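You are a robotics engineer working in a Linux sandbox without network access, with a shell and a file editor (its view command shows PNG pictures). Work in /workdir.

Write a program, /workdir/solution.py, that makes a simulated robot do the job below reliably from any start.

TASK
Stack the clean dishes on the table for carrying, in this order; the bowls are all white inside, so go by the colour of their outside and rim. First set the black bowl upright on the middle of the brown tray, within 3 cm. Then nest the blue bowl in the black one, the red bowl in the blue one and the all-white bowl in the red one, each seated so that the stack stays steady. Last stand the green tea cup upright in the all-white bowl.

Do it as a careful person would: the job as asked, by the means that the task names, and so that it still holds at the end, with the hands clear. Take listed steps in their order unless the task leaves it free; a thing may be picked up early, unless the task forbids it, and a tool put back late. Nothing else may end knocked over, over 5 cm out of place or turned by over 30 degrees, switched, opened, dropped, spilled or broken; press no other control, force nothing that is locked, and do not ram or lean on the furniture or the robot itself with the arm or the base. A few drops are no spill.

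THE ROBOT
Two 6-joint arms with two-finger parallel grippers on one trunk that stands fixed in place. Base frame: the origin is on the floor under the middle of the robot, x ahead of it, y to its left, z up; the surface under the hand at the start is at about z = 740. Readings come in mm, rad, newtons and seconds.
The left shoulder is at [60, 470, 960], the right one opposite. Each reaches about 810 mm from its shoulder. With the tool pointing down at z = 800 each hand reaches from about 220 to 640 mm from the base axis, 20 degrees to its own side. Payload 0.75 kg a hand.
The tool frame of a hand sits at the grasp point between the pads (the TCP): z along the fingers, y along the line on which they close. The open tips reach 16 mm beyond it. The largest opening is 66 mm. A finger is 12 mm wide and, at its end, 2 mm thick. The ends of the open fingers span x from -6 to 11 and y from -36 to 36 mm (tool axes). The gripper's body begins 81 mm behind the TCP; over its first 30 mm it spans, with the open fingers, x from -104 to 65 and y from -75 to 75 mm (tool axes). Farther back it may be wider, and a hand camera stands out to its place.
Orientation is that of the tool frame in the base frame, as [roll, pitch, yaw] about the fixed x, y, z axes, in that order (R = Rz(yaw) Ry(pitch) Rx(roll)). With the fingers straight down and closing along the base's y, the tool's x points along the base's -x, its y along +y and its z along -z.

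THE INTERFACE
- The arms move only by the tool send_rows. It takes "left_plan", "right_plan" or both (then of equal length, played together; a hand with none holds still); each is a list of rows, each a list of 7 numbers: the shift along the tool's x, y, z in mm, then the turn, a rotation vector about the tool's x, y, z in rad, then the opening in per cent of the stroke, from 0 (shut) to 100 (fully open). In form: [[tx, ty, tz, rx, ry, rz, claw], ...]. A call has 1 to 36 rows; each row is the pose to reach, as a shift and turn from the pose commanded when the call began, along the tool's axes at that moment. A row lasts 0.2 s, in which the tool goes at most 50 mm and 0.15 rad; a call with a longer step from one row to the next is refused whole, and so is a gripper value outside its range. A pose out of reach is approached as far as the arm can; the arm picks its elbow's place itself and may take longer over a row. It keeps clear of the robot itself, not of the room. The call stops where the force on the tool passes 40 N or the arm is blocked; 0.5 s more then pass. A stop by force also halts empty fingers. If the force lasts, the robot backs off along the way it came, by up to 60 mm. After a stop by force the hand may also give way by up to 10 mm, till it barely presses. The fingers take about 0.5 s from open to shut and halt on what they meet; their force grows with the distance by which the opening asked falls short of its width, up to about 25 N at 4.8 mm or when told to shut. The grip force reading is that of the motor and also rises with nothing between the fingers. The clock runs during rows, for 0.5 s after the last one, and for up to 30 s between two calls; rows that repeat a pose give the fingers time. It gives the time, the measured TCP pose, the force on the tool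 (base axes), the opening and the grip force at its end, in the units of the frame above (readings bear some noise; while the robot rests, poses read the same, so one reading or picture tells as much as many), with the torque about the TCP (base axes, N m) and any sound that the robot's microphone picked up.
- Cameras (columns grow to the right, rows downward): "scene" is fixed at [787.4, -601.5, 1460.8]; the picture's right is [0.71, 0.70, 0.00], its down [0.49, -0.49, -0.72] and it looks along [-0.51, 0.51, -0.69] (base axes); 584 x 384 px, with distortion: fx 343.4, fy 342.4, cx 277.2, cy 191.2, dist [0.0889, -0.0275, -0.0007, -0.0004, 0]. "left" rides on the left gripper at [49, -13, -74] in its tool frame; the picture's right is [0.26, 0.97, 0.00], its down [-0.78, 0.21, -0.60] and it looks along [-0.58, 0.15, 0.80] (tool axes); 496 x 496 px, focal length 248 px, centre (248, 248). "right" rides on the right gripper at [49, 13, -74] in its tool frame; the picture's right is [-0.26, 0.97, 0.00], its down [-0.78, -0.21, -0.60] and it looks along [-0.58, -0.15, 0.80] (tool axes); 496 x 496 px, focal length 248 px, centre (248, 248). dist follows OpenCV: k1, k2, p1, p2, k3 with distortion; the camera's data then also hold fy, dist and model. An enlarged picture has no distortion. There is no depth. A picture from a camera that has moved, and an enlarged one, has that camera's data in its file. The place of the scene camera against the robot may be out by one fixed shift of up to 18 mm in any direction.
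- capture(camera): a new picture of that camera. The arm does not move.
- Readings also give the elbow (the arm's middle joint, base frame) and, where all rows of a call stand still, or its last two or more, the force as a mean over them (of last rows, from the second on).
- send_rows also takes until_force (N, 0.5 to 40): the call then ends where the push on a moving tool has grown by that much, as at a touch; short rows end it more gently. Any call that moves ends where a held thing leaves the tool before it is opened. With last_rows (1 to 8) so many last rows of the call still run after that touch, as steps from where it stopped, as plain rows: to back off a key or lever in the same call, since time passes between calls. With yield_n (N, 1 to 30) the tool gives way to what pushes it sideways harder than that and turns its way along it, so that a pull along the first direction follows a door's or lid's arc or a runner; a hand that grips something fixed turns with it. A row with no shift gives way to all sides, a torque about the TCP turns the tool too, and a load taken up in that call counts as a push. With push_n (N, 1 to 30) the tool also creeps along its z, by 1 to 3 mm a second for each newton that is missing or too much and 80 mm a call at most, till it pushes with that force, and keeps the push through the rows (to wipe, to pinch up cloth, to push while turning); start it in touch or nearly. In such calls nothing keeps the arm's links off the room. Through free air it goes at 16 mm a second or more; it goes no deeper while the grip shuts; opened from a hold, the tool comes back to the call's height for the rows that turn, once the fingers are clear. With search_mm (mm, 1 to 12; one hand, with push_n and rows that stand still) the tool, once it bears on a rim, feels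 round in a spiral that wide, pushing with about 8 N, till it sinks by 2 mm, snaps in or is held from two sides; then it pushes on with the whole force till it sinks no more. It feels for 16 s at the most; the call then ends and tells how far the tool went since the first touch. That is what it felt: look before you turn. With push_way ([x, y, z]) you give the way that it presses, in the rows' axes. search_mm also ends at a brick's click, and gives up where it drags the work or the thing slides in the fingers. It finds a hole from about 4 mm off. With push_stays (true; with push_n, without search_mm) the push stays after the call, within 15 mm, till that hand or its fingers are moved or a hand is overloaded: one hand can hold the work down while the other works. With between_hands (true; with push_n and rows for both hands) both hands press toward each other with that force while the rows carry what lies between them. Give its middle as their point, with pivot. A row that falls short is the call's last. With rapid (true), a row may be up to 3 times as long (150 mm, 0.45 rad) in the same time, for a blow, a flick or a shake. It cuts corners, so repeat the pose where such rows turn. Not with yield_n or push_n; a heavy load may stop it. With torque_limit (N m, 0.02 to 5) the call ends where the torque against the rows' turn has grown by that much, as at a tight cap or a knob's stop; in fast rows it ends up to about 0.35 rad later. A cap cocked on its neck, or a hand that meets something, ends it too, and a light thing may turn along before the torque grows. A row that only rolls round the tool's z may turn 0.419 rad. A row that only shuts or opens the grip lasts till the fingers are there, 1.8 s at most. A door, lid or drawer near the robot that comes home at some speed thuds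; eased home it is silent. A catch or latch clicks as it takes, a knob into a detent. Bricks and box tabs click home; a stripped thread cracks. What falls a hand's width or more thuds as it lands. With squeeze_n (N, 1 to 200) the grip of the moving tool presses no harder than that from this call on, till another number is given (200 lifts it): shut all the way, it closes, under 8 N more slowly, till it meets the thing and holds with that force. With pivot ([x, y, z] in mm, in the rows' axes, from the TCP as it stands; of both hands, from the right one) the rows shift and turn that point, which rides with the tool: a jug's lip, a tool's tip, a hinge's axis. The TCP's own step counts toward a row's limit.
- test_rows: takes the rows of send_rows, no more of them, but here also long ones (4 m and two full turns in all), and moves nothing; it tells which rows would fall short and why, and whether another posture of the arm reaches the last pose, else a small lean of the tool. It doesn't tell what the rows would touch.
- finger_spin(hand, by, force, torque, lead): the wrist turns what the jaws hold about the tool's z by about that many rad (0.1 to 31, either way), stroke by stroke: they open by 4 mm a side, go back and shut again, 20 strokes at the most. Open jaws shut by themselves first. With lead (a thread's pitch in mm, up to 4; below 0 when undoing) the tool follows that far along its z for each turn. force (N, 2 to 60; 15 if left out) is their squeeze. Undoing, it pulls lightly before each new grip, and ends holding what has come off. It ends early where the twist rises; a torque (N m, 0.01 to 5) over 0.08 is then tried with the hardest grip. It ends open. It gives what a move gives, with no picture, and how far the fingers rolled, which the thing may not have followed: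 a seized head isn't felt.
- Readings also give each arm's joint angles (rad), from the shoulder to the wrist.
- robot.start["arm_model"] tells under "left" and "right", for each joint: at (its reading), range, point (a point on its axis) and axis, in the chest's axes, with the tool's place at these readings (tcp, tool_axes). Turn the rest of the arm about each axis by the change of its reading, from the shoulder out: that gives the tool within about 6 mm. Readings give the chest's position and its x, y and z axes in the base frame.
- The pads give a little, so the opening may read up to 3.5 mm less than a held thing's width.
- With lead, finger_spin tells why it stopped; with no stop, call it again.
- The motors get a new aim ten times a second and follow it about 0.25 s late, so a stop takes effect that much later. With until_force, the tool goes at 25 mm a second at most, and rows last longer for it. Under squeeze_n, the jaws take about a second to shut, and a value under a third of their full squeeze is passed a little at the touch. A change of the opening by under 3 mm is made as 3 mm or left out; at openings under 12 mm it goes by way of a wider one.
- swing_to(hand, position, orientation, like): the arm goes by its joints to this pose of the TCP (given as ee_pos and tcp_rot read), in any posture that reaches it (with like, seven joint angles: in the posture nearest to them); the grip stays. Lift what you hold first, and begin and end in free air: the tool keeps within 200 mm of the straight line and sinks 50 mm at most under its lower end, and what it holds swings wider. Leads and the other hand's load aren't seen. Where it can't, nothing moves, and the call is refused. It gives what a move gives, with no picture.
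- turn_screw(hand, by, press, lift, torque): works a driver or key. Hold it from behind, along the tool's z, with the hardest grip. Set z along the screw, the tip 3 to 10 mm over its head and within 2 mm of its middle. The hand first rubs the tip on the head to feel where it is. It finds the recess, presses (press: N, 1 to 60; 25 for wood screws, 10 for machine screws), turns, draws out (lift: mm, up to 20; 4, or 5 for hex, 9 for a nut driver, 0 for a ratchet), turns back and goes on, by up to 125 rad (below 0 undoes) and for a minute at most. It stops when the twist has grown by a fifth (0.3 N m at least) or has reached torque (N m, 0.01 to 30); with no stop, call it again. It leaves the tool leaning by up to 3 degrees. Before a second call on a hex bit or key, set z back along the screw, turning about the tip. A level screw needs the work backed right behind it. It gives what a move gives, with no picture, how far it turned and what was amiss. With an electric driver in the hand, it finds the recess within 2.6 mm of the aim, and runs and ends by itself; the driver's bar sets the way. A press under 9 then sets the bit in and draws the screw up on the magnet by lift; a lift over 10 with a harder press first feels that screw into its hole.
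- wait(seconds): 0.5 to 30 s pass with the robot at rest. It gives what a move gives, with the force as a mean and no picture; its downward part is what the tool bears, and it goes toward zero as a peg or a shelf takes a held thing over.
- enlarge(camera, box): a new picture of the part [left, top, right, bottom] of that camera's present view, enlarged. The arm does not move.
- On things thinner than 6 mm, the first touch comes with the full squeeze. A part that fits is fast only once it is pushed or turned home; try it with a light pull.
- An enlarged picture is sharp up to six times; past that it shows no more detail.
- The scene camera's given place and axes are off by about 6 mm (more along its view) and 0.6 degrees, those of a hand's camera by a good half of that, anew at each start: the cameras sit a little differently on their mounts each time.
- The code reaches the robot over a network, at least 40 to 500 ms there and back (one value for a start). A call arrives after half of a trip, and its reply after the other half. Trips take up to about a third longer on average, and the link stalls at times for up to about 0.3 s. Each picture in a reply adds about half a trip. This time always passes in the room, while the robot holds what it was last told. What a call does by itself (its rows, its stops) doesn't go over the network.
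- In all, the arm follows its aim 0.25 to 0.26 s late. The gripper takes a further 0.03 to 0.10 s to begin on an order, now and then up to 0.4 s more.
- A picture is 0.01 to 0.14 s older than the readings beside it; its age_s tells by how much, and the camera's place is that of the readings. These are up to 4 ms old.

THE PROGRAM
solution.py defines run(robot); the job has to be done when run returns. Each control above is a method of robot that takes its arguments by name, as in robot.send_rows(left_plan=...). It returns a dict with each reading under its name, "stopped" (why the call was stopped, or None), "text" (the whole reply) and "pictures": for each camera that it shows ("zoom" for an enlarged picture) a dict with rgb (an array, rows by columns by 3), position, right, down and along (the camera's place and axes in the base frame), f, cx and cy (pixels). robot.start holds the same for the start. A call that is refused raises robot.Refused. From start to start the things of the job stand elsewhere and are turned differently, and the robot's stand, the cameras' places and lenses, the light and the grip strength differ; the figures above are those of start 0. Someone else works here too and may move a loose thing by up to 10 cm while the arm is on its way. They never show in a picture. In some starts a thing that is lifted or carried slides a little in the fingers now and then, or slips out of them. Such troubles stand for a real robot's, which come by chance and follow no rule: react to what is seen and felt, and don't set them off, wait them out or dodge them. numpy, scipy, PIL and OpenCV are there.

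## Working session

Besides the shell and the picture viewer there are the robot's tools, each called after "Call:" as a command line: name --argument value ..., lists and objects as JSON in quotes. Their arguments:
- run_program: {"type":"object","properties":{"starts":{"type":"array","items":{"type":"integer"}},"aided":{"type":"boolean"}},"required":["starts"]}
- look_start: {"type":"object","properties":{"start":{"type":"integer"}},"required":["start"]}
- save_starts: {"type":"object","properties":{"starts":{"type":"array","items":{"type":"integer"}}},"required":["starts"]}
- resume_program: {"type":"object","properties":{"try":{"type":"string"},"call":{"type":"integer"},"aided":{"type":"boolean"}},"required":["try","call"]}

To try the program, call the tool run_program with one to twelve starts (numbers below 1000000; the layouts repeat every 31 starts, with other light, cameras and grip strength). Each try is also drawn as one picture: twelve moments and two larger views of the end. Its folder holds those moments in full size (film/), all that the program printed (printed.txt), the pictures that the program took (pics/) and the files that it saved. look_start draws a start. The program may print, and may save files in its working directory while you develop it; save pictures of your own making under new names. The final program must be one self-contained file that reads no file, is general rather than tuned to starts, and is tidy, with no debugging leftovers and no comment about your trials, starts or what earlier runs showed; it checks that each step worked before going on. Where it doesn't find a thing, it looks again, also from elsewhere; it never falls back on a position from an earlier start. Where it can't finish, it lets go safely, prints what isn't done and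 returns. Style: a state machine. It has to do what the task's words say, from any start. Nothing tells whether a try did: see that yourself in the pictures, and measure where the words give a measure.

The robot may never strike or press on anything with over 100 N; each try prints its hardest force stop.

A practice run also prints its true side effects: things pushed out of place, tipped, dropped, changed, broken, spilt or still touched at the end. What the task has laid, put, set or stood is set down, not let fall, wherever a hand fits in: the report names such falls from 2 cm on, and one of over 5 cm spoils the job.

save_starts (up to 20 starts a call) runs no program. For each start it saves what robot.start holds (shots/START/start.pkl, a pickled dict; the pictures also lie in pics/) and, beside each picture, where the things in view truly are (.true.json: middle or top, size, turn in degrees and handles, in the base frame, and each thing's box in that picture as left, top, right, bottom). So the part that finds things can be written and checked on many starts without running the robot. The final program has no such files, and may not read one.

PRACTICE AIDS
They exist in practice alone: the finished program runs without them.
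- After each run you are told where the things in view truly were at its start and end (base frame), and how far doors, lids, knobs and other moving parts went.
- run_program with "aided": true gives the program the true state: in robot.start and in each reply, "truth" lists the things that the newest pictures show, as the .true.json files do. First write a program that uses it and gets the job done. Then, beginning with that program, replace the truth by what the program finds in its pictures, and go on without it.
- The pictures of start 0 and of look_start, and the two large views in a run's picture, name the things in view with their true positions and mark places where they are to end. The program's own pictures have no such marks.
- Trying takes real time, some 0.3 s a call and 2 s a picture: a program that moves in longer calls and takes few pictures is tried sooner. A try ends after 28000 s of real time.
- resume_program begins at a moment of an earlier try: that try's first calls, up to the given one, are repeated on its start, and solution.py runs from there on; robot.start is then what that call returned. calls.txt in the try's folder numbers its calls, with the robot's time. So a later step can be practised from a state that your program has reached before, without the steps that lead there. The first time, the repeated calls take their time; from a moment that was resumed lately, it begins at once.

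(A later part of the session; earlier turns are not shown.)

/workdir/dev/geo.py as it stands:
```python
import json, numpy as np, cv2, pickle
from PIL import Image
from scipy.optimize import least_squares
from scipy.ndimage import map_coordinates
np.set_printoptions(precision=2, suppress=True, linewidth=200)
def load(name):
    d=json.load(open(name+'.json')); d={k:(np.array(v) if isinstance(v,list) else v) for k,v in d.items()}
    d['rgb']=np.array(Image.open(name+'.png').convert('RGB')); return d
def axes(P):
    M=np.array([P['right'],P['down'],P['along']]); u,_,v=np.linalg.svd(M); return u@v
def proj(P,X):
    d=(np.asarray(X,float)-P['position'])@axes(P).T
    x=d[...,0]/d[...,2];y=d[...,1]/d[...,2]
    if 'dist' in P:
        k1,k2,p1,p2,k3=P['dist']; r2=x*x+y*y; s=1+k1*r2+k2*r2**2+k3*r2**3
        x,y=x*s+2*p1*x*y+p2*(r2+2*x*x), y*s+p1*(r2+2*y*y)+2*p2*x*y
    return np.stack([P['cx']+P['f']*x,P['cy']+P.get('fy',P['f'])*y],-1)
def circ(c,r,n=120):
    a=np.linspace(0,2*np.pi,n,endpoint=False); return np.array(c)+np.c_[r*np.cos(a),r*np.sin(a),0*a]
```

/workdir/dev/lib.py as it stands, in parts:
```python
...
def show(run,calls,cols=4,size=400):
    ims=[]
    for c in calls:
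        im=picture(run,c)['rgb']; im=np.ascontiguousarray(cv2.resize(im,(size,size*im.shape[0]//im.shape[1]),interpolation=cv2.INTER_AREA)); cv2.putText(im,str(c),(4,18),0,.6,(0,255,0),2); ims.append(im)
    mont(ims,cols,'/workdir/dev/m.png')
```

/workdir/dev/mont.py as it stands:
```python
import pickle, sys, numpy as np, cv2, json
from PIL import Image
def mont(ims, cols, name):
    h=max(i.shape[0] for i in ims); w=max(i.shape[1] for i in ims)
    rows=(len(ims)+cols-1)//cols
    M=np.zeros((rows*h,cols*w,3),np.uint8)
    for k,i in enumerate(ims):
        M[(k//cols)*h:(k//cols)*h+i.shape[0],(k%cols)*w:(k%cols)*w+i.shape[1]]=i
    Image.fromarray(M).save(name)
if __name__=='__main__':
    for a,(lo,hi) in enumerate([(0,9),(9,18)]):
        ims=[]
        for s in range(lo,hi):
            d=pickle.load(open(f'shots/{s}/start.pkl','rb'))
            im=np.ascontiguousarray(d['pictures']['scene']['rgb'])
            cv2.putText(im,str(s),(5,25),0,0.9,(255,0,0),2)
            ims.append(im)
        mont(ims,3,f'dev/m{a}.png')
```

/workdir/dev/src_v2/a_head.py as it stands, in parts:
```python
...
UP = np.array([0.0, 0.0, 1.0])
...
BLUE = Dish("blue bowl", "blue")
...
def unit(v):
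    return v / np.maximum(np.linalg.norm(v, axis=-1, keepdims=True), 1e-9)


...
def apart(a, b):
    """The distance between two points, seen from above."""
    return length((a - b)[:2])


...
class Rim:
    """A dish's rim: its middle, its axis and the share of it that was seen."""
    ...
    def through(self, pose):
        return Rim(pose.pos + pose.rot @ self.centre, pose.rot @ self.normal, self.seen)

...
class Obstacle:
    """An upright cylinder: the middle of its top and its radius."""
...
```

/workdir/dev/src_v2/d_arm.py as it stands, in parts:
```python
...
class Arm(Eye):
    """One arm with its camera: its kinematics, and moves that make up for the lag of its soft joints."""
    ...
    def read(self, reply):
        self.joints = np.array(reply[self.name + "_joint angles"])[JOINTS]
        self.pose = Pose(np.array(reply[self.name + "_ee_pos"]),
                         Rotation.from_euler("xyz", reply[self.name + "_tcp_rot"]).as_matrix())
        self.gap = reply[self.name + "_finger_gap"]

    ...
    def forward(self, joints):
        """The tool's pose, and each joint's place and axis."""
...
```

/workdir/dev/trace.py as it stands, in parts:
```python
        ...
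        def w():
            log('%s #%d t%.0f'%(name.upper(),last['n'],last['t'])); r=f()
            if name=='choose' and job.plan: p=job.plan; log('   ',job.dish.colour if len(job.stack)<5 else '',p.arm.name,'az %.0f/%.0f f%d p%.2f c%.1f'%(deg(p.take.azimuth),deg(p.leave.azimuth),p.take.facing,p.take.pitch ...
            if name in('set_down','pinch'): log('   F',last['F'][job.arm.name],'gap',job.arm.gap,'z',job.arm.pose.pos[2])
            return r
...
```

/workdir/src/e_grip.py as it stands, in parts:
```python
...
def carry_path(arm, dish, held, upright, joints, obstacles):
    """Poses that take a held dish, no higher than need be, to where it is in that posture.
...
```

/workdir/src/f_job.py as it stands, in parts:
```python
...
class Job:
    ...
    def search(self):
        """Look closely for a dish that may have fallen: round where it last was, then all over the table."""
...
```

Call:
run_program --starts '[16,97,124,125,126,127,128,129,130,131,132,133]' --aided true

```text
start 16: the program ran to its end; ended at 373 s after 207 calls; force stops 0; side effects: none; picture: runs/020_start16/film.png
truly, at the start (base frame, mm): rice bowl middle [310.0, 156.0, 771.0], turned -4.0 degrees; guest room tray middle [305.0, -100.0, 750.0], turned -90.0 degrees; rice bowl middle [304.0, -345.0, 771.0], turned -95.0 degrees; rice bowl middle [548.0, 110.0, 771.0], turned 41.0 degrees; rice bowl middle [557.0, -337.0, 771.0], turned -140.0 degrees; tea cup middle [543.0, -71.0, 778.0], turned -105.0 degrees; desk bell middle [705.0, -360.0, 771.0], turned -90.0 degrees
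truly, at the end (base frame, mm): rice bowl middle [308.0, -99.0, 775.0], turned -128.0 degrees; guest room tray middle [305.0, -100.0, 750.0], turned -90.0 degrees; rice bowl middle [308.0, -98.0, 796.0], turned 180.0 degrees; rice bowl middle [308.0, -99.0, 818.0], turned 20.0 degrees; rice bowl middle [308.0, -99.0, 840.0], turned -73.0 degrees; tea cup middle [307.0, -97.0, 858.0], turned -83.0 degrees
Done: the four bowls are nested on the tray and the cup stands in the top one.

start 97: the program ran to its end; ended at 362 s after 221 calls; force stops 4, the hardest at 40 N; side effects: none; picture: runs/020_start97/film.png
truly, at the start (base frame, mm): rice bowl middle [315.0, 346.0, 771.0], turned -174.0 degrees; guest room tray middle [325.0, 47.0, 750.0], turned -93.0 degrees; rice bowl middle [310.0, -235.0, 771.0], turned -79.0 degrees; rice bowl middle [614.0, 279.0, 771.0], turned 131.0 degrees; rice bowl middle [492.0, -206.0, 771.0], turned -20.0 degrees; tea cup middle [576.0, 104.0, 778.0], turned -89.0 degrees
truly, at the end (base frame, mm): rice bowl middle [328.0, 40.0, 775.0], turned 68.0 degrees; guest room tray middle [325.0, 47.0, 750.0], turned -93.0 degrees; rice bowl middle [328.0, 41.0, 796.0], turned -126.0 degrees; rice bowl middle [328.0, 40.0, 817.0], turned 68.0 degrees; rice bowl middle [328.0, 40.0, 836.0], turned 75.0 degrees; tea cup middle [327.0, 40.0, 854.0], turned -81.0 degrees
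setback @181 green: a move was stopped (stopped in row 9 (left hand): the force on the tool passed its limit at 40 N (the readings are from after the stop); the commanded
setback @184 green: a move was stopped (stopped in row 5 (left hand): the force on the tool passed its limit at 40 N (the readings are from after the stop); the commanded
setback @187 green: a move was stopped (stopped in row 3 (left hand): the force on the tool passed its limit at 40 N (the readings are from after the stop); the commanded
setback @190 green: a move was stopped (stopped in row 3 (left hand): the force on the tool passed its limit at 40 N (the readings are from after the stop); the commanded
Done: the four bowls are nested on the tray and the cup stands in the top one.

start 124: the program ran to its end; ended at 307 s after 206 calls; force stops 0; side effects: none; picture: runs/020_start124/film.png
truly, at the start (base frame, mm): rice bowl middle [258.0, 183.0, 771.0], turned -6.0 degrees; guest room tray middle [336.0, -81.0, 750.0], turned -87.0 degrees; rice bowl middle [310.0, -345.0, 771.0], turned 21.0 degrees; rice bowl middle [443.0, 195.0, 771.0], turned 141.0 degrees; rice bowl middle [555.0, -348.0, 771.0], turned -180.0 degrees; tea cup middle [595.0, -159.0, 778.0], turned -111.0 degrees
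truly, at the end (base frame, mm): rice bowl middle [340.0, -78.0, 775.0], turned 47.0 degrees; guest room tray middle [336.0, -81.0, 750.0], turned -87.0 degrees; rice bowl middle [340.0, -78.0, 796.0], turned 140.0 degrees; rice bowl middle [340.0, -78.0, 809.0], turned 68.0 degrees; rice bowl middle [340.0, -78.0, 830.0], turned -100.0 degrees; tea cup middle [339.0, -78.0, 848.0], turned -119.0 degrees
Done: the four bowls are nested on the tray and the cup stands in the top one.

start 125: the program ran to its end; ended at 351 s after 248 calls; force stops 0; side effects: none; picture: runs/020_start125/film.png
truly, at the start (base frame, mm): rice bowl middle [244.0, 105.0, 771.0], turned -162.0 degrees; guest room tray middle [350.0, -142.0, 750.0], turned -90.0 degrees; rice bowl middle [320.0, -395.0, 771.0], turned 13.0 degrees; rice bowl middle [384.0, 106.0, 771.0], turned 142.0 degrees; rice bowl middle [559.0, -391.0, 771.0], turned 54.0 degrees; tea cup middle [607.0, -228.0, 778.0], turned -8.0 degrees; drink can middle [670.0, 100.0, 801.0], turned -60.0 degrees
truly, at the end (base frame, mm): rice bowl middle [356.0, -144.0, 775.0], turned 93.0 degrees; guest room tray middle [350.0, -142.0, 750.0], turned -90.0 degrees; rice bowl middle [356.0, -144.0, 788.0], turned 129.0 degrees; rice bowl middle [356.0, -143.0, 801.0], turned -159.0 degrees; rice bowl middle [356.0, -143.0, 815.0], turned 129.0 degrees; tea cup middle [357.0, -142.0, 833.0], turned 21.0 degrees
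setback @126 red: the red bowl isn't seated
Done: the four bowls are nested on the tray and the cup stands in the top one.

start 126: the program ran to its end; ended at 333 s after 215 calls; force stops 0; side effects: none; picture: runs/020_start126/film.png
truly, at the start (base frame, mm): rice bowl middle [275.0, 237.0, 771.0], turned -141.0 degrees; guest room tray middle [358.0, -52.0, 750.0], turned -94.0 degrees; rice bowl middle [334.0, -349.0, 771.0], turned 76.0 degrees; rice bowl middle [468.0, 229.0, 771.0], turned -143.0 degrees; rice bowl middle [511.0, -300.0, 771.0], turned 75.0 degrees; tea cup middle [620.0, -117.0, 778.0], turned 78.0 degrees; drink can middle [720.0, 150.0, 801.0], turned -60.0 degrees
truly, at the end (base frame, mm): rice bowl middle [365.0, -53.0, 775.0], turned -77.0 degrees; guest room tray middle [359.0, -53.0, 750.0], turned -94.0 degrees; rice bowl middle [365.0, -53.0, 796.0], turned -168.0 degrees; rice bowl middle [365.0, -53.0, 818.0], turned 136.0 degrees; rice bowl middle [365.0, -53.0, 831.0], turned 172.0 degrees; tea cup middle [364.0, -52.0, 849.0], turned 165.0 degrees
setback @41 black: the black bowl is off the tray's middle
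Done: the four bowls are nested on the tray and the cup stands in the top one.

start 127: the program ran to its end; ended at 281 s after 203 calls; force stops 0; side effects: none; picture: runs/020_start127/film.png
truly, at the start (base frame, mm): rice bowl middle [383.0, 276.0, 771.0], turned -100.0 degrees; guest room tray middle [334.0, -58.0, 750.0], turned 100.0 degrees; rice bowl middle [340.0, -295.0, 771.0], turned -90.0 degrees; rice bowl middle [599.0, 120.0, 771.0], turned -90.0 degrees; rice bowl middle [586.0, -216.0, 771.0], turned -4.0 degrees; tea cup middle [561.0, -24.0, 778.0], turned 70.0 degrees; drink can middle [720.0, 200.0, 801.0], turned -60.0 degrees
truly, at the end (base frame, mm): rice bowl middle [343.0, -53.0, 775.0], turned 166.0 degrees; guest room tray middle [334.0, -58.0, 750.0], turned 100.0 degrees; rice bowl middle [343.0, -53.0, 796.0], turned 0.0 degrees; rice bowl middle [343.0, -53.0, 817.0], turned -120.0 degrees; rice bowl middle [342.0, -53.0, 837.0], turned 35.0 degrees; tea cup middle [343.0, -53.0, 856.0], turned 143.0 degrees
Done: the four bowls are nested on the tray and the cup stands in the top one.

start 128: the program ran to its end; ended at 313 s after 222 calls; force stops 2, the hardest at 40 N; side effects: none; picture: runs/020_start128/film.png
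truly, at the start (base frame, mm): rice bowl middle [315.0, 346.0, 771.0], turned -174.0 degrees; guest room tray middle [325.0, 47.0, 750.0], turned -93.0 degrees; rice bowl middle [310.0, -235.0, 771.0], turned -79.0 degrees; rice bowl middle [614.0, 279.0, 771.0], turned 131.0 degrees; rice bowl middle [492.0, -206.0, 771.0], turned -20.0 degrees; tea cup middle [576.0, 104.0, 778.0], turned -89.0 degrees
truly, at the end (base frame, mm): rice bowl middle [331.0, 37.0, 775.0], turned 73.0 degrees; guest room tray middle [326.0, 45.0, 750.0], turned -93.0 degrees; rice bowl middle [331.0, 37.0, 788.0], turned 1.0 degrees; rice bowl middle [331.0, 37.0, 810.0], turned 92.0 degrees; rice bowl middle [331.0, 37.0, 830.0], turned 45.0 degrees; tea cup middle [331.0, 36.0, 848.0], turned -170.0 degrees
setback @173 green: the fingers don't get round the green tea cup's rim
setback @195 green: a move was stopped (stopped in row 9 (left hand): the force on the tool passed its limit at 40 N (the readings are from after the stop); the commanded
setback @198 green: a move was stopped (stopped in row 5 (left hand): the force on the tool passed its limit at 40 N (the readings are from after the stop); the commanded
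Done: the four bowls are nested on the tray and the cup stands in the top one.

start 129: the program ran to its end; ended at 302 s after 204 calls; force stops 0; side effects: none; picture: runs/020_start129/film.png
truly, at the start (base frame, mm): rice bowl middle [263.0, 190.0, 771.0], turned -86.0 degrees; guest room tray middle [319.0, -100.0, 750.0], turned -90.0 degrees; rice bowl middle [288.0, -339.0, 771.0], turned 69.0 degrees; rice bowl middle [425.0, 168.0, 771.0], turned -46.0 degrees; rice bowl middle [477.0, -393.0, 771.0], turned -19.0 degrees; tea cup middle [618.0, -172.0, 778.0], turned 108.0 degrees; desk bell middle [719.0, -360.0, 771.0], turned -90.0 degrees
truly, at the end (base frame, mm): rice bowl middle [321.0, -96.0, 775.0], turned -44.0 degrees; guest room tray middle [319.0, -100.0, 750.0], turned -90.0 degrees; rice bowl middle [322.0, -96.0, 795.0], turned -32.0 degrees; rice bowl middle [322.0, -96.0, 815.0], turned -131.0 degrees; rice bowl middle [321.0, -96.0, 828.0], turned 85.0 degrees; tea cup middle [321.0, -95.0, 846.0], turned -160.0 degrees
Done: the four bowls are nested on the tray and the cup stands in the top one.

start 130: the program ran to its end; ended at 369 s after 226 calls; force stops 0; side effects: none; picture: runs/020_start130/film.png
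truly, at the start (base frame, mm): rice bowl middle [276.0, 376.0, 771.0], turned 63.0 degrees; guest room tray middle [318.0, 100.0, 750.0], turned -90.0 degrees; rice bowl middle [283.0, -185.0, 771.0], turned 123.0 degrees; rice bowl middle [565.0, 275.0, 771.0], turned 155.0 degrees; rice bowl middle [506.0, -26.0, 771.0], turned -65.0 degrees; tea cup middle [583.0, 132.0, 778.0], turned 153.0 degrees; desk bell middle [718.0, -160.0, 771.0], turned -90.0 degrees
truly, at the end (base frame, mm): rice bowl middle [324.0, 96.0, 775.0], turned -44.0 degrees; guest room tray middle [318.0, 100.0, 750.0], turned -90.0 degrees; rice bowl middle [325.0, 96.0, 796.0], turned 76.0 degrees; rice bowl middle [325.0, 95.0, 818.0], turned 93.0 degrees; rice bowl middle [324.0, 95.0, 836.0], turned -45.0 degrees; tea cup middle [323.0, 95.0, 854.0], turned 164.0 degrees
setback @14 black: the fingers don't get round the black bowl's rim
Done: the four bowls are nested on the tray and the cup stands in the top one.

start 131: the program ran to its end; ended at 1682 s after 1091 calls; force stops 0; side effects: none; picture: runs/020_start131/film.png
truly, at the start (base frame, mm): rice bowl middle [274.0, 271.0, 771.0], turned -172.0 degrees; guest room tray middle [296.0, -38.0, 750.0], turned 87.0 degrees; rice bowl middle [368.0, -284.0, 771.0], turned 56.0 degrees; rice bowl middle [485.0, 254.0, 771.0], turned 142.0 degrees; rice bowl middle [521.0, -291.0, 771.0], turned 176.0 degrees; tea cup middle [545.0, -82.0, 778.0], turned 143.0 degrees
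truly, at the end (base frame, mm): rice bowl middle [300.0, -38.0, 775.0], turned -162.0 degrees; guest room tray middle [307.0, -41.0, 750.0], turned 87.0 degrees; rice bowl middle [300.0, -38.0, 788.0], turned 54.0 degrees; rice bowl middle [301.0, -39.0, 809.0], turned 40.0 degrees; rice bowl middle [300.0, -39.0, 831.0], turned -126.0 degrees; tea cup middle [299.0, -37.0, 849.0], turned 137.0 degrees
setback @70 blue: the stack isn't where it was seen
setback @71 blue: a move was stopped (stopped in row 4 (right hand): the held thing left the tool; the commanded pose is now the measured one)
setback @86 black: the stack is off the tray's middle
setback @136 black: the black bowl doesn't come to rest
setback @205 black: the black bowl doesn't come to rest
setback @208 black: a move was stopped (stopped in row 4 (right hand): the held thing left the tool; the commanded pose is now the measured one)
setback @241 black: a move was stopped (stopped in row 6 (left hand): the held thing left the tool; the commanded pose is now the measured one)
setback @418 black: the black bowl doesn't come to rest
setback @523 black: the black bowl doesn't come to rest
setback @606 blue: the blue bowl isn't where it was seen
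setback @673 blue: the blue bowl isn't where it was seen
setback @831 blue: the stack is off the tray's middle
setback @873 black: the stack is off the tray's middle
setback @1009 white: the fingers don't get round the all-white bowl's rim
Done: the four bowls are nested on the tray and the cup stands in the top one.

start 132: the program ran to its end; ended at 309 s after 202 calls; force stops 0; side effects: none; picture: runs/020_start132/film.png
truly, at the start (base frame, mm): rice bowl middle [303.0, 398.0, 771.0], turned -83.0 degrees; guest room tray middle [359.0, 174.0, 750.0], turned 8.0 degrees; rice bowl middle [329.0, -124.0, 771.0], turned -2.0 degrees; rice bowl middle [533.0, 402.0, 771.0], turned -166.0 degrees; rice bowl middle [597.0, -151.0, 771.0], turned 80.0 degrees; tea cup middle [677.0, 191.0, 778.0], turned 126.0 degrees; drink can middle [670.0, 350.0, 801.0], turned -60.0 degrees
truly, at the end (base frame, mm): rice bowl middle [365.0, 170.0, 775.0], turned 169.0 degrees; guest room tray middle [361.0, 173.0, 750.0], turned 9.0 degrees; rice bowl middle [365.0, 170.0, 796.0], turned 12.0 degrees; rice bowl middle [365.0, 170.0, 817.0], turned 97.0 degrees; rice bowl middle [365.0, 170.0, 830.0], turned 169.0 degrees; tea cup middle [366.0, 170.0, 848.0], turned 17.0 degrees
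Done: the four bowls are nested on the tray and the cup stands in the top one.

start 133: the program ran to its end; ended at 499 s after 308 calls; force stops 0; side effects: cup green tipped; picture: runs/020_start133/film.png
truly, at the start (base frame, mm): rice bowl middle [397.0, 177.0, 771.0], turned -170.0 degrees; guest room tray middle [321.0, -87.0, 750.0], turned -92.0 degrees; rice bowl middle [341.0, -338.0, 771.0], turned 162.0 degrees; rice bowl middle [590.0, 165.0, 771.0], turned 111.0 degrees; rice bowl middle [641.0, -285.0, 771.0], turned -151.0 degrees; tea cup middle [594.0, -118.0, 778.0], turned -143.0 degrees; drink can middle [720.0, 100.0, 801.0], turned -60.0 degrees
truly, at the end (base frame, mm): rice bowl middle [325.0, -87.0, 775.0], turned 131.0 degrees; guest room tray middle [321.0, -87.0, 750.0], turned -92.0 degrees; rice bowl middle [325.0, -87.0, 795.0], turned -74.0 degrees; rice bowl middle [325.0, -87.0, 808.0], turned 70.0 degrees; rice bowl middle [325.0, -87.0, 822.0], turned -110.0 degrees; tea cup middle [489.0, -87.0, 771.0], turned -108.0 degrees
setback @21 black: a move was stopped (stopped in row 5 (left hand): the held thing left the tool; the commanded pose is now the measured one)
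setback @204 green: a move was stopped (stopped in row 6 (right hand): the held thing left the tool; the commanded pose is now the measured one)
setback @240 green: no hand can carry the green tea cup
setback @274 green: no hand can carry the green tea cup
setback @308 green: no hand can carry the green tea cup
Not done, as no hand can carry the green tea cup: green tea cup not stacked.
```

```bash
cd /workdir && sed -n '30,175p' runs/020_start131/trace.txt | grep -v find_dishes | cut -c1-190
```

```text
SURVEY #40 t65
CHOOSE #47 t65
    blue left az 256/114 f1 p0.00 c0.5 tray [288.3 -37.4 760. ] cans [] shift [ 0.   0.  -5.3]
SURVEY #47 t65
   #55 stack_fault black [295. -38. 806.] d[1. 1. 1.] n0.6 s0.84  TRUE [301 -41 775]t0y57
CHOOSE #55 t65
    blue right az -208/-118 f-1 p0.00 c0.5 tray [288.3 -37.4 760. ] cans [] shift [ 0.   0.  -5.3]
WATCH #55 t65
   #58 find_stack black [291. -29. 795.] d[ 1. -2. -1.] n2.3 s0.94  TRUE [301 -41 775]t0y57
REACH #58 t78
   #60 reach blue [ 357. -286.  795.] d[-7. -8. -8.] n1.2 s0.78  TRUE [ 368 -284  771]t0y56
STRADDLE #60 t82
   #62 straddle blue [ 363. -290.  796.] d[ 5. -5.  0.] n1.3 s0.72 togo [ 1.5 -6.6 32.3] TRUE [ 368 -284  771]t0y56
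   #64 straddle blue [ 364. -291.  796.] d[ 2. -1.  1.] n1.4 s0.69 togo [-1.  -3.1 -0.7] TRUE [ 368 -284  771]t0y56
PINCH #64 t88
   F [1.7 2.9 8.5] gap 3.8 z 799.7
LIFT #65 t90
   #67 feel_dish blue [ 361. -285.  812.] d[-1.  9. -2.] n3.5 s0.56 gap 3.2 bite 12.0 [ -4.4 -50.1  19.1] [ -2.7 -16.6 -54.8] TRUE [ 363 -280  787]t4y65
CARRY #67 t92
   #69 feel_dish blue NONE  TRUE [305 -46 837]t38y142 [281  16 775]t0y71
AIM #69 t100
   SETBACK the stack isn't where it was seen
STEP_ASIDE #70 t100
   !! stopped 71 stopped in row 4 (right hand): the held thing left the tool; the commanded pose is now the measured one | 
   SETBACK a move was stopped (stopped in row 4 (right hand): the held thing left the tool; the commanded pose is now the measured one)
RECOVER #71 t102
SURVEY #73 t107
   #86 stack_fault black [271.  26. 807.] d[-23.  64.   1.] n0.8 s0.81  TRUE [278  24 775]t0y67
   SETBACK the stack is off the tray's middle
SURVEY #86 t114
CHOOSE #96 t114
    black left az 85/114 f-1 p0.00 c0.3 tray [288.3 -37.4 760. ] cans [] shift [ 0.   0.  -5.3]
REACH #96 t114
   #98 reach black [270.  31. 807.] d[-1.  6.  2.] n3.5 s0.93  TRUE [278  24 775]t0y67
STRADDLE #98 t131
   #100 straddle black [279.  31. 807.] d[ 9. -0. -0.] n3.2 s0.69 togo [-12.6  -4.   27.8] TRUE [278  24 775]t0y67
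   #102 straddle black [281.  31. 807.] d[ 3.  0. -0.] n2.8 s0.42 togo [-4.8 -1.6 -2.3] TRUE [278  24 775]t0y67
   #104 straddle black [281.  31. 807.] d[-0. -0.  1.] n3.1 s0.38 togo [ 1.5 -1.3 -0.6] TRUE [278  24 775]t0y67
PINCH #104 t138
   F [-9.1 10.3  2.3] gap 3.2 z 810.0
LIFT #105 t140
   #107 feel_dish black [281.  34. 824.] d[ 1.  2. -2.] n3.9 s0.44 gap 3.2 bite 11.7 [  5.2 -51.3  19.4] [ -0.2 -16.7 -54.8] TRUE [278  27 791]t1y68
CARRY #107 t142
   #109 feel_dish black [298. -30. 884.] d[ 0. -0. -1.] n3.4 s0.47 gap 3.2 bite 11.0 [  5.1 -51.3  20. ] [ -0.2 -16.6 -54.8] TRUE [292 -41 857]t1y97 [329 -69 775]t0y140
AIM #109 t148
   #112 sight black [286. -40. 887.] d[ 4. -4.  3.] n1.7 s0.64 above 81.8 aside [-2.2 -3.1] tilt 1.7 F [-6.3 16.7 -2.6] TRUE [292 -42 857]t1y97 [329 -69 775]t0y140
LOWER #112 t148
   #114 sight black [287. -32. 836.] d[1. 5. 6.] n0.1 s0.68 above 31.3 aside [-1.1  5.5] tilt 0.1 F [ 1.9 -2.   4.7] TRUE [293 -35 804]t1y97 [317 -57 783]t38y141
   #116 sight black [290. -37. 832.] d[3. 4. 7.] n4.2 s0.69 above 27.0 aside [2.  0.2] tilt 4.2 F [-8.6 13.5  8. ] TRUE [297 -41 801]t4y96 [322 -65 783]t41y140
   #118 sight black [292. -33. 830.] d[ 6.  6. 15.] n7.4 s0.67 above 25.3 aside [3.6 4.6] tilt 7.4 F [-9.9 13.5  4. ] TRUE [299 -39 799]t8y95 [323 -64 782]t44y141
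   #120 sight black [309. -28. 832.] d[17.  6.  6.] n10.5 s0.62 above 27.4 aside [20.4  9. ] tilt 10.5 F [-10.9  17.2   0.4] TRUE [312 -26 800]t10y97 [330 -64 783]t44y139
   #122 sight black [288. -36. 838.] d[0. 2. 6.] n1.0 s0.69 above 33.0 aside [-0.4  1.7] tilt 1.0 F [  9.8 -17.1  -6.8] TRUE [294 -37 807]t1y96 [321 -69 782]t48y128
   #124 sight black [290. -33. 827.] d[2. 5. 9.] n1.7 s0.62 above 22.2 aside [2.  4.2] tilt 1.7 F [ 1.3 -3.5  7.8] TRUE [297 -36 796]t1y95 [323 -67 782]t50y132
SET_DOWN #124 t164
   SETBACK the black bowl doesn't come to rest
   F [ 0.9 -2.   2.2] gap 7.6 z 793.3
RECOVER #136 t180
   #138 feel_dish black [308. -29. 827.] d[-2.  1.  6.] n4.2 s0.33 gap 3.2 bite 16.8 [  6.2 -51.4  14.1] [ -4.1 -16.8 -54.6] TRUE [300 -43 800]t3y96 [342 -94 782]t52y146
CARRY #138 t182
   #140 feel_dish black [308. -22. 891.] d[ 0. -0. -0.] n3.3 s0.33 gap 3.2 bite 16.7 [  6.2 -51.4  14.4] [ -4.1 -17.  -54.6] TRUE [302 -35 865]t2y96 [342 -94 782]t52y146
AIM #140 t186
   #143 sight black [295. -33. 894.] d[15.  5.  4.] n2.8 s0.65 above 88.9 aside [6.8 4.3] tilt 2.8 F [  9.  -18.1  -3.4] TRUE [302 -35 865]t2y96 [342 -94 782]t52y146
LOWER #143 t186
   #145 sight black [285. -35. 831.] d[-2.  2.  3.] n0.2 s0.70 above 26.0 aside [-3.5  2.4] tilt 0.2 F [ 2.3 -2.6  4.7] TRUE [294 -35 803]t1y95
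   #147 sight black [292. -33. 822.] d[3. 3. 4.] n0.4 s0.68 above 16.9 aside [3.5 4.8] tilt 0.4 F [-6.3 11.2  4.7] TRUE [300 -34 792]t1y95
SET_DOWN #147 t193
   #154 sight black [293. -32. 808.] d[3. 4. 3.] n1.8 s0.65 above 3.2 aside [4.9 4.9] tilt 1.8 F [ 2.8 -3.7 -1.8] TRUE [340 -84 788]t73y177 [301 -35 778]t3y95
   F [ 2.8 -3.7 -1.8] gap 3.4 z 803.3
RELEASE #154 t201
SURVEY #158 t214
CHOOSE #168 t214
    black right az -88/-118 f-1 p0.00 c0.6 tray [288.3 -37.4 760. ] cans [] shift [ 0.   0.  -5.3]
REACH #168 t214
   #170 reach black [299. -32. 807.] d[ 7. -2. -1.] n4.3 s0.62  TRUE [340 -84 788]t73y177 [300 -33 777]t5y95
STRADDLE #170 t225
   #172 straddle black [303. -33. 806.] d[ 4. -1. -1.] n4.0 s0.44 togo [ 6.3 -3.6 29.2] TRUE [340 -84 788]t73y177 [300 -33 777]t5y95
   #174 straddle black [313. -29. 810.] d[10.  4.  4.] n5.3 s0.27 togo [13.7 -6.5 -5.9] TRUE [349 -73 788]t73y180 [304 -25 777]t5y103
   #176 straddle black [311. -21. 806.] d[-2.  8. -4.] n5.0 s0.38 togo [-1.9 -8.4  3.3] TRUE [359 -64 789]t73y-171 [307 -22 777]t6y110
   #178 straddle black [311. -15. 805.] d[-0.  6. -1.] n3.5 s0.38 togo [ 1.7 -6.2  2.9] TRUE [359 -60 788]t73y-178 [307 -15 776]t5y117
   #180 straddle black [313.  -9. 806.] d[2. 7. 0.] n3.3 s0.40 togo [ 1.5 -4.7  1.6] TRUE [363 -54 788]t73y179 [309  -8 776]t5y126
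PINCH #180 t237
   F [-3.6 -6.6  4.9] gap 5.8 z 816.1
LIFT #181 t239
   #183 feel_dish black [313. -13. 810.] d[ 2. -4. -9.] n7.6 s0.62 gap 5.2 bite 0.8 [  7.  -51.5  31.8] [ -2.7 -17.7 -54.4] TRUE [372 -28 787]t68y-150 [311 -15 783]t10y127
CARRY #183 t241
   #185 feel_dish black [315. -15. 891.] d[ 1. -1. -1.] n3.8 s0.62 gap 5.0 bite 1.0 [  8.4 -50.5  33. ] [ -0.5 -19.3 -53.9] TRUE [313 -13 864]t5y94 [370 -26 782]t52y-164
AIM #185 t246
   #188 sight black [307.  -9. 895.] d[11. 32.  5.] n4.9 s0.73 above 90.3 aside [18.4 28.6] tilt 4.9 F [ 9.3 14.  -4. ] TRUE [312 -13 864]t5y94 [370 -26 782]t52y-164
LOWER #188 t246
   #190 sight black [286. -33. 835.] d[-0.  5.  3.] n0.5 s0.86 above 30.1 aside [-2.1  4.4] tilt 0.5 F [0.3 2.2 5.6] TRUE [293 -35 804]t0y94
   #192 sight black [290. -33. 825.] d[2. 3. 5.] n2.0 s0.86 above 19.8 aside [1.6 3.9] tilt 2.0 F [0.9 1.1 7.3] TRUE [297 -34 794]t2y95
SET_DOWN #192 t254
   SETBACK the black bowl doesn't come to rest
   F [-1.7 -1.3 -6.6] gap 6.5 z 789.2
RECOVER #205 t271
   #207 feel_dish black [303. -41. 809.] d[ 3. -2. -1.] n1.6 s0.69 gap 4.5 bite 0.1 [ 11.8 -49.3  34. ] [ -3.8 -20.2 -53.5] TRUE [372 -46 787]t66y133 [300 -35 781]t3y90
CARRY #207 t273
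   !! stopped 208 stopped in row 4 (right hand): the held thing left the tool; the commanded pose is now the measured one | 
   SETBACK a move was stopped (stopped in row 4 (right hand): the held thing left the tool; the commanded pose is now the measured one)
RECOVER #208 t275
SURVEY #210 t279
SEARCH #221 t284
   #223 lying black at [305. -40. 800.] [] 3.1s TRUE [277 -10 782]t49y17 [372 -47 782]t52y145
   #225 lying black at [540. 110. 800.] [] 0.9s TRUE 
   #227 lying black at [ 540. -110.  800.] [] 0.2s TRUE [545 -82 778]t0y143
   #229 lying black at [540. 330. 800.] [] 2.1s TRUE 
   #231 lying black at [ 540. -330.  800.] [] 2.0s TRUE [ 521 -291  771]t0y176
   #233 lying black at [330. 110. 800.] ['[265.  15. 808.] n[-31.  68.  66.] s0.99'] 1.2s TRUE [277 -10 782]t49y17
CHOOSE #233 t284
    black left az 294/114 f1 p0.00 c2.0 tray [288.3 -37.4 760. ] cans [] shift [ 0.   0.  -5.3]
REACH #233 t284
   #235 reach black [270.  29. 796.] d[  5.  14. -12.] n46.1 s0.95  TRUE [277 -10 782]t49y17
STRADDLE #235 t311
   #237 straddle black [276.  25. 799.] d[ 6. -3.  3.] n46.4 s0.80 togo [-1.6 -8.1 29.8] TRUE [277 -10 782]t49y17
   #239 straddle black [278.  24. 800.] d[ 1. -1.  1.] n46.2 s0.67 togo [-0.3 -2.9  0.2] TRUE [277 -10 782]t49y17
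PINCH #239 t316
   F [-4.4  9.4  3.8] gap 3.8 z 841.8
LIFT #240 t319
   !! stopped 241 stopped in row 6 (left hand): the held thing left the tool; the commanded pose is now the measured one | 
```

```bash
cd /workdir && sed -n '/ green \(left\|right\)/,$p' runs/020_start97/trace.txt | cut -c1-170 | head -12; awk '$1>=170 && $1<=196 {printf "%s %s F %s %s %s  j %s %s %s %s %s %s n%s\n",$1,$2,$3,$4,$5,$6,$7,$8,$9,$10,$11,$13}' runs/020_start97/forces.txt;  sed -n '/ green \(left\|right\)/,$p' runs/020_start128/trace.txt | cut -c1-170 | grep -v "find_\|stack_f" | head -28
```

```text
    green left az 114/120 f1 p0.15 c0.9 tray [302.1  53.2 760. ] cans [array([744., 240., 862.])] shift [ 0.   0.  -0.4]
WATCH #168 t272
   #171 find_stack white [322.  21. 850.] d[ 1.  1. -2.] n3.1 s0.92  TRUE [328  40 837]t1y75 [328  40 818]t0y68
REACH #171 t280
   #173 reach green [575. 107. 814.] d[24. -4.  2.] n3.2 s0.96  TRUE [576 104 778]t0y-89
STRADDLE #173 t286
   #175 straddle green [576. 105. 815.] d[ 1. -1.  1.] n1.9 s0.82 togo [-0.8  1.2 29.2] TRUE [576 104 778]t0y-89
   #177 straddle green [576. 104. 815.] d[-0. -1.  0.] n1.6 s0.71 togo [ 0.5  2.2 -3.1] TRUE [576 104 778]t0y-89
PINCH #177 t292
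   F [ 13.1 -11.4   7.5] gap 4.6 z 808.2
LIFT #178 t295
   #180 feel_dish green [569. 113. 817.] d[-2.  4.  5.] n2.1 s0.65 gap 4.4 bite 21.8 [ 6.6 29.3 -6.9] [  8.7  -2.1 -56.6] TRUE [569 110 780]t4y-88
172 left F -21.9 16.5 -4.6  j 0.67 0.709 0.925 -0.103 1.403 -2.037 n20
174 left F -29.1 21.7 -1.0  j 0.642 1.016 0.642 -0.127 1.419 -2.077 n11
176 left F 7.0 -5.2 6.5  j 0.639 1.018 0.75 -0.136 1.279 -2.061 n5
178 left F 13.1 -11.4 7.5  j 0.635 1.018 0.761 -0.133 1.269 -2.063 n5
179 left F 4.2 -3.1 -9.3  j 0.635 1.018 0.756 -0.126 1.306 -2.073 n5
181 left F -23.9 19.4 -4.1  j 0.7 1.0 0.644 -0.18 1.499 -2.012 n24
182 left F -6.1 5.8 -9.7  j 0.7 1.004 0.557 -0.178 1.593 -2.028 n6
184 left F -25.7 21.5 -4.0  j 0.71 0.99 0.675 -0.176 1.489 -1.991 n19
185 left F 9.9 -8.9 -4.8  j 0.709 0.993 0.569 -0.175 1.595 -2.011 n6
187 left F -5.8 4.2 -0.8  j 0.709 0.983 0.614 -0.175 1.557 -2.005 n19
188 left F -10.6 9.4 -2.6  j 0.709 0.984 0.576 -0.175 1.618 -2.019 n6
190 left F -0.4 0.2 2.5  j 0.709 0.942 0.688 -0.175 1.539 -2.005 n20
191 left F -27.7 25.0 -6.4  j 0.709 0.948 0.609 -0.173 1.63 -2.025 n6
193 left F 11.9 -24.3 2.0  j 1.122 0.522 1.164 -0.155 1.552 -1.494 n21
    green left az 205/122 f1 p-0.30 c1.7 tray [328.9  44.7 760. ] cans [] shift [ 0.   0.  -8.6]
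WATCH #166 t218
REACH #169 t225
   #171 reach green [575. 105. 813.] d[-3.  3.  1.] n2.4 s0.94  TRUE [576 104 778]t0y-89
STRADDLE #171 t230
   #173 straddle green NONE  TRUE [648  97 778]t0y-89
   SETBACK the fingers don't get round the green tea cup's rim
RECOVER #173 t233
SURVEY #175 t237
CHOOSE #181 t245
    green left az 208/122 f-1 p0.60 c3.6 tray [328.9  44.7 760. ] cans [] shift [ 0.   0.  -8.6]
WATCH #181 t245
REACH #184 t252
   #187 reach green [647.  95. 812.] d[-3.  0.  1.] n2.7 s0.91  TRUE [648  97 778]t0y-89
STRADDLE #187 t262
   #189 straddle green [649.  94. 813.] d[ 2. -0.  0.] n0.9 s0.76 togo [ 1.8  0.7 30. ] TRUE [648  97 778]t0y-89
   #191 straddle green [649.  94. 813.] d[ 0. -0.  0.] n0.5 s0.76 togo [-0.8  0.3  0.1] TRUE [648  97 778]t0y-89
PINCH #191 t267
   F [-27.1  15.6   3. ] gap 5.9 z 809.5
LIFT #192 t269
   #194 feel_dish green [641.  98. 815.] d[-3.  2.  3.] n3.6 s0.57 gap 5.9 bite 14.9 [  5.7 -30.3  -1.6] [ 30.1   1.2 -48.8] TRUE [643 102 779]t5y-86
CARRY #194 t270
   !! stopped 195 stopped in row 9 (left hand): the force on the tool passed its limit at 40 N (the readings are from after the stop); the commanded pose is now the measu
   SETBACK a move was stopped (stopped in row 9 (left hand): the force on the tool passed its limit at 40 N (the readings are from after the stop); the commanded pose is 
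RECOVER #195 t273
   #197 feel_dish green [627.  93. 875.] d[-0.  0.  0.] n1.4 s0.57 gap 5.9 bite 15.4 [  5.5 -30.3  -1.8] [ 29.2   0.9 -49.3] TRUE [626  95 839]t2y-89
CARRY #197 t275
   !! stopped 198 stopped in row 5 (left hand): the force on the tool passed its limit at 40 N (the readings are from after the stop); the commanded pose is now the measu
```

```bash
cd /workdir/dev && python -c "
from lib import *
show('020_start131',[67,69,70,116,170,183],3,420)"; sed -n '175,420p' ../runs/020_start131/trace.txt | grep "SETBACK\|^CHOOSE\|left az\|right az\|reach \|stack_fault" | cut -c1-170 | head -60
```

```text
   SETBACK a move was stopped (stopped in row 6 (left hand): the held thing left the tool; the commanded pose is now the measured one)
CHOOSE #256 t331
    black left az 295/114 f-1 p0.15 c2.6 tray [288.3 -37.4 760. ] cans [] shift [ 0.   0.  -5.3]
   #258 reach black [285.  33. 792.] d[ 13.  20. -15.] n48.8 s0.74  TRUE [284 -13 782]t52y24
CHOOSE #302 t402
    black left az 23/114 f-1 p0.00 c0.4 tray [288.3 -37.4 760. ] cans [] shift [ 0.   0.  -5.3]
   #304 reach black [266. -26. 811.] d[-8. 10. -6.] n15.8 s0.80  TRUE [285 -43 781]t20y-155
CHOOSE #344 t462
    black left az 53/114 f-1 p0.00 c0.7 tray [288.3 -37.4 760. ] cans [] shift [ 0.   0.  -5.3]
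   #346 reach black [271. -25. 805.] d[ -5.  11. -12.] n16.6 s0.80  TRUE [287 -42 781]t20y-68
CHOOSE #387 t522
    black right az 4/-118 f1 p0.00 c0.8 tray [288.3 -37.4 760. ] cans [] shift [ 0.   0.  -5.3]
   #389 reach black [271. -38. 809.] d[-5. -3. -8.] n17.9 s0.85  TRUE [288 -41 781]t20y-15
   SETBACK the black bowl doesn't come to rest
CHOOSE #452 t613
    black right az -27/-118 f1 p0.00 c2.6 tray [294.8 -36.9 760. ] cans [] shift [ 0.   0.  -5.3]
   #454 reach black [280. -24. 810.] d[-4. -2. -7.] n15.2 s0.81  TRUE [294 -31 780]t18y-130
CHOOSE #493 t671
    black left az 85/115 f1 p0.00 c3.3 tray [294.8 -36.9 760. ] cans [] shift [ 0.   0.  -5.3]
   #495 reach black [289. -10. 802.] d[  2.  13. -13.] n12.3 s0.90  TRUE [296 -31 780]t16y144
   SETBACK the black bowl doesn't come to rest
CHOOSE #556 t760
    blue left az 85/115 f1 p0.00 c3.3 tray [294.8 -36.9 760. ] cans [] shift [ 0.   0.  -5.3]
   #567 stack_fault black [287. -37. 806.] d[0. 1. 1.] n0.6 s0.85  TRUE [293 -39 775]t0y167
CHOOSE #604 t841
    blue left az -1/114 f-1 p0.00 c0.9 tray [294.8 -36.9 760. ] cans [] shift [ 0.   0.  -5.3]
   #606 reach blue NONE  TRUE [380 -57 782]t53y149 [293 -39 775]t0y167
   SETBACK the blue bowl isn't where it was seen
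```

View /workdir/dev/m.png

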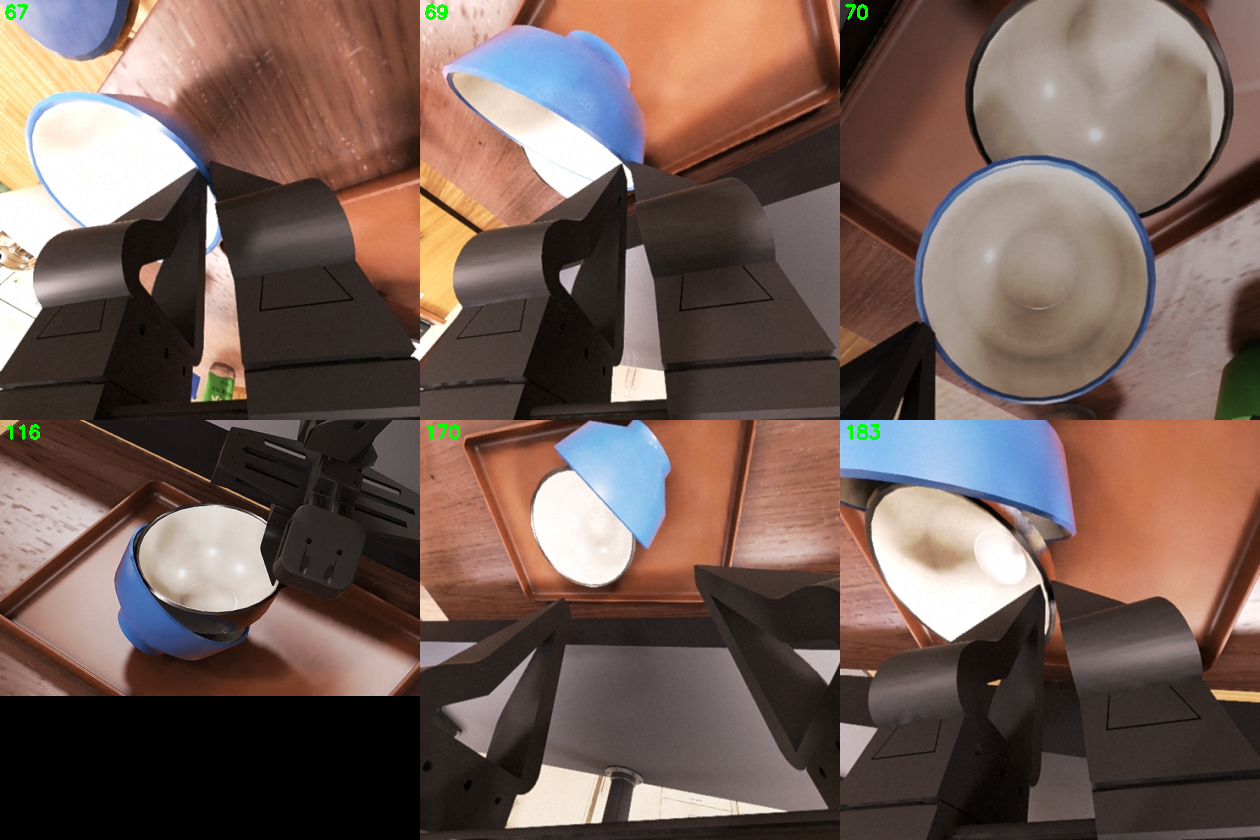

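```bash
cd /workdir/dev && grep -E "^(66|68) " ../runs/020_start131/lags.txt; grep -E "^(66|68) " ../runs/020_start131/forces.txt; sed -n '66,70p' ../runs/020_start131/calls.txt | cut -c1-200; cat > t34.py <<'EOF'
from lib import *
class R: pass
r=R(); r.start=pickle.load(open('/workdir/shots/7/start.pkl','rb')); arms=[]; arms+=[Arm(r,h,arms) for h in('left','right')]
a=arms[1]; w=np.array([float(x) for x in [l for l in open('../runs/020_start131/lags.txt') if l.startswith('68 ')][0].split()])
b,want,got,cmd=w[4:28].reshape(4,6)
held=Rim(np.array([-4.4,-50.1,19.1]),unit(np.array([-2.7,-16.6,-54.8])))
for n,j in zip('before want got cmd'.split(),(b,want,got,cmd)): print(n,held.through(a.forward(j)[0]))
a.joints=b; a.pose=a.forward(b)[0]; ob=[Obstacle(np.array([295,-38,806.]),58)]
for p in carry_path(a,BLUE,held,UP,want,ob): c=held.through(p).centre; print(c,'%.0f'%apart(c,ob[0].top))
EOF
python t34.py
```

```text
66 -1 1 1 0.838 0.255 2.258 -0.463 0.597 0.131 0.838 0.1911 2.2462 -0.4187 0.6655 0.0762 0.838 0.199 2.251 -0.408 0.67 0.07 0.8391 0.1837 2.2361 -0.4147 0.6577 0.0753 0.0 -0.0422 -0.0085 0.0284 0.046 -0.0355
68 -1 1 1 0.838 0.199 2.251 -0.408 0.67 0.07 1.0707 0.222 1.8808 0.0967 0.7421 -1.6256 1.073 0.229 1.88 0.086 0.744 -1.613 1.0781 0.2445 1.8659 0.09 0.7297 -1.6203 0.0251 0.0403 -0.0573 0.0714 0.0222 -0.2108
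66 right 0.5 0.1 -13.8 0.838 0.199 2.251 -0.408 0.67 0.07 3.2 5
68 right -6.0 -14.2 -0.4 1.073 0.229 1.88 0.086 0.744 -1.613 3.2 32
66 91.8 s send_rows
67 92.0 s capture
68 99.7 s send_rows
69 99.9 s capture
70 100.4 s enlarge
before Rim(centre=array([ 360.65, -285.13,  812.27]), normal=array([0.06, 0.02, 1.  ]), seen=0.0)
want Rim(centre=array([281.62, -27.1 , 893.69]), normal=array([ 0.02, -0.01,  1.  ]), seen=0.0)
got Rim(centre=array([281.87, -27.98, 890.13]), normal=array([ 0.02, -0.  ,  1.  ]), seen=0.0)
cmd Rim(centre=array([282.24, -20.77, 889.28]), normal=array([ 0.01, -0.02,  1.  ]), seen=0.0)
[ 360.66 -285.13  824.34] 256
[ 360.66 -285.13  836.42] 256
[ 360.65 -285.13  848.5 ] 256
[ 360.9  -282.22  848.5 ] 253
[ 361.33 -276.35  848.5 ] 247
[ 361.78 -267.48  848.5 ] 239
[ 362.02 -255.52  848.5 ] 228
[ 361.86 -243.44  848.5 ] 216
[ 361.27 -231.26  848.5 ] 204
[ 360.25 -219.    848.5 ] 192
[ 358.8  -206.67  858.06] 180
[ 356.91 -194.32  870.27] 168
[ 354.58 -181.95  882.6 ] 156
[ 351.81 -169.6   894.5 ] 143
[ 348.59 -157.29  894.5 ] 131
[ 344.93 -145.04  894.5 ] 118
[ 340.83 -132.89  894.5 ] 105
[ 336.3  -120.86  894.5 ] 93
[ 331.34 -108.98  894.5 ] 80
[325.97 -97.27 894.5 ] 67
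[320.18 -85.75 894.5 ] 54
[313.99 -74.46 894.5 ] 41
[307.42 -63.43 894.5 ] 28
[300.48 -52.66 894.5 ] 16
[293.19 -42.2  894.5 ] 5
[287.49 -34.55 894.5 ] 8
[283.59 -29.56 894.5 ] 14
[281.62 -27.1  894.5 ] 17
```

```bash
cd /workdir/dev && cat > t35.py <<'EOF'
from lib import *
import re
out=[];bites=[]
for f in sorted(glob.glob('/workdir/runs/0[12]*/trace.txt')):
    run=f.split('/')[-2]
    if run<'018': continue
    L=open(f).read().split('\n')
    for i,l in enumerate(L):
        if l.startswith('CARRY') and 'feel_dish' in L[i+1]:
            m=re.findall(r'\[ *(-?\d+) +(-?\d+) +(\d+)\]t(\d+)',L[i+1]); col=L[i+1].split()[2]
            if len(m)==2 and col!='black':
                h=37.2 if col=='green' else 30; out.append((int(m[0][2])-h-int(m[1][2])-30,int(m[0][3]),run,col))
            b0=re.search(r'bite (-?[\d.]+)',L[i-1]); b1=re.search(r'bite (-?[\d.]+)',L[i+1])
            if b0 and b1: bites.append((round(float(b1[1])-float(b0[1]),1),run[4:],col))
out.sort(); print(len(out),out[:10],np.percentile([o[0] for o in out],[5,50,95])); print(sorted(out,key=lambda o:-o[1])[:6]); print(sorted(bites)[:16])
EOF
python t35.py
```

```text
125 [(2, 38, '020_start131', 'blue'), (10, 2, '019_start18', 'blue'), (13.799999999999955, 3, '019_start81', 'green'), (17, 4, '020_start16', 'blue'), (18, 2, '019_start108', 'blue'), (19, 1, '020_start130', 'blue'), (19, 2, '019_start46', 'red'), (19, 3, '020_start125', 'blue'), (20, 2, '020_start133', 'white'), (21, 1, '020_start130', 'white')] [19. 33. 43.]
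[(2, 38, '020_start131', 'blue'), (39.799999999999955, 11, '019_start108', 'green'), (28, 7, '020_start124', 'white'), (22, 6, '020_start131', 'blue'), (25, 5, '020_start97', 'blue'), (30, 5, '020_start132', 'white')]
[(-14.6, 'start131', 'blue'), (-9.0, 'start16', 'blue'), (-6.7, 'start124', 'red'), (-6.6, 'start132', 'white'), (-6.2, 'start18', 'blue'), (-6.1, 'start125', 'blue'), (-5.4, 'start46', 'red'), (-5.0, 'start16', 'red'), (-4.7, 'start125', 'black'), (-4.4, 'start63', 'black'), (-4.3, 'start72', 'blue'), (-3.9, 'start129', 'red'), (-3.0, 'start132', 'blue'), (-2.7, 'start97', 'white'), (-2.5, 'start125', 'red'), (-1.9, 'start74', 'green')]
```

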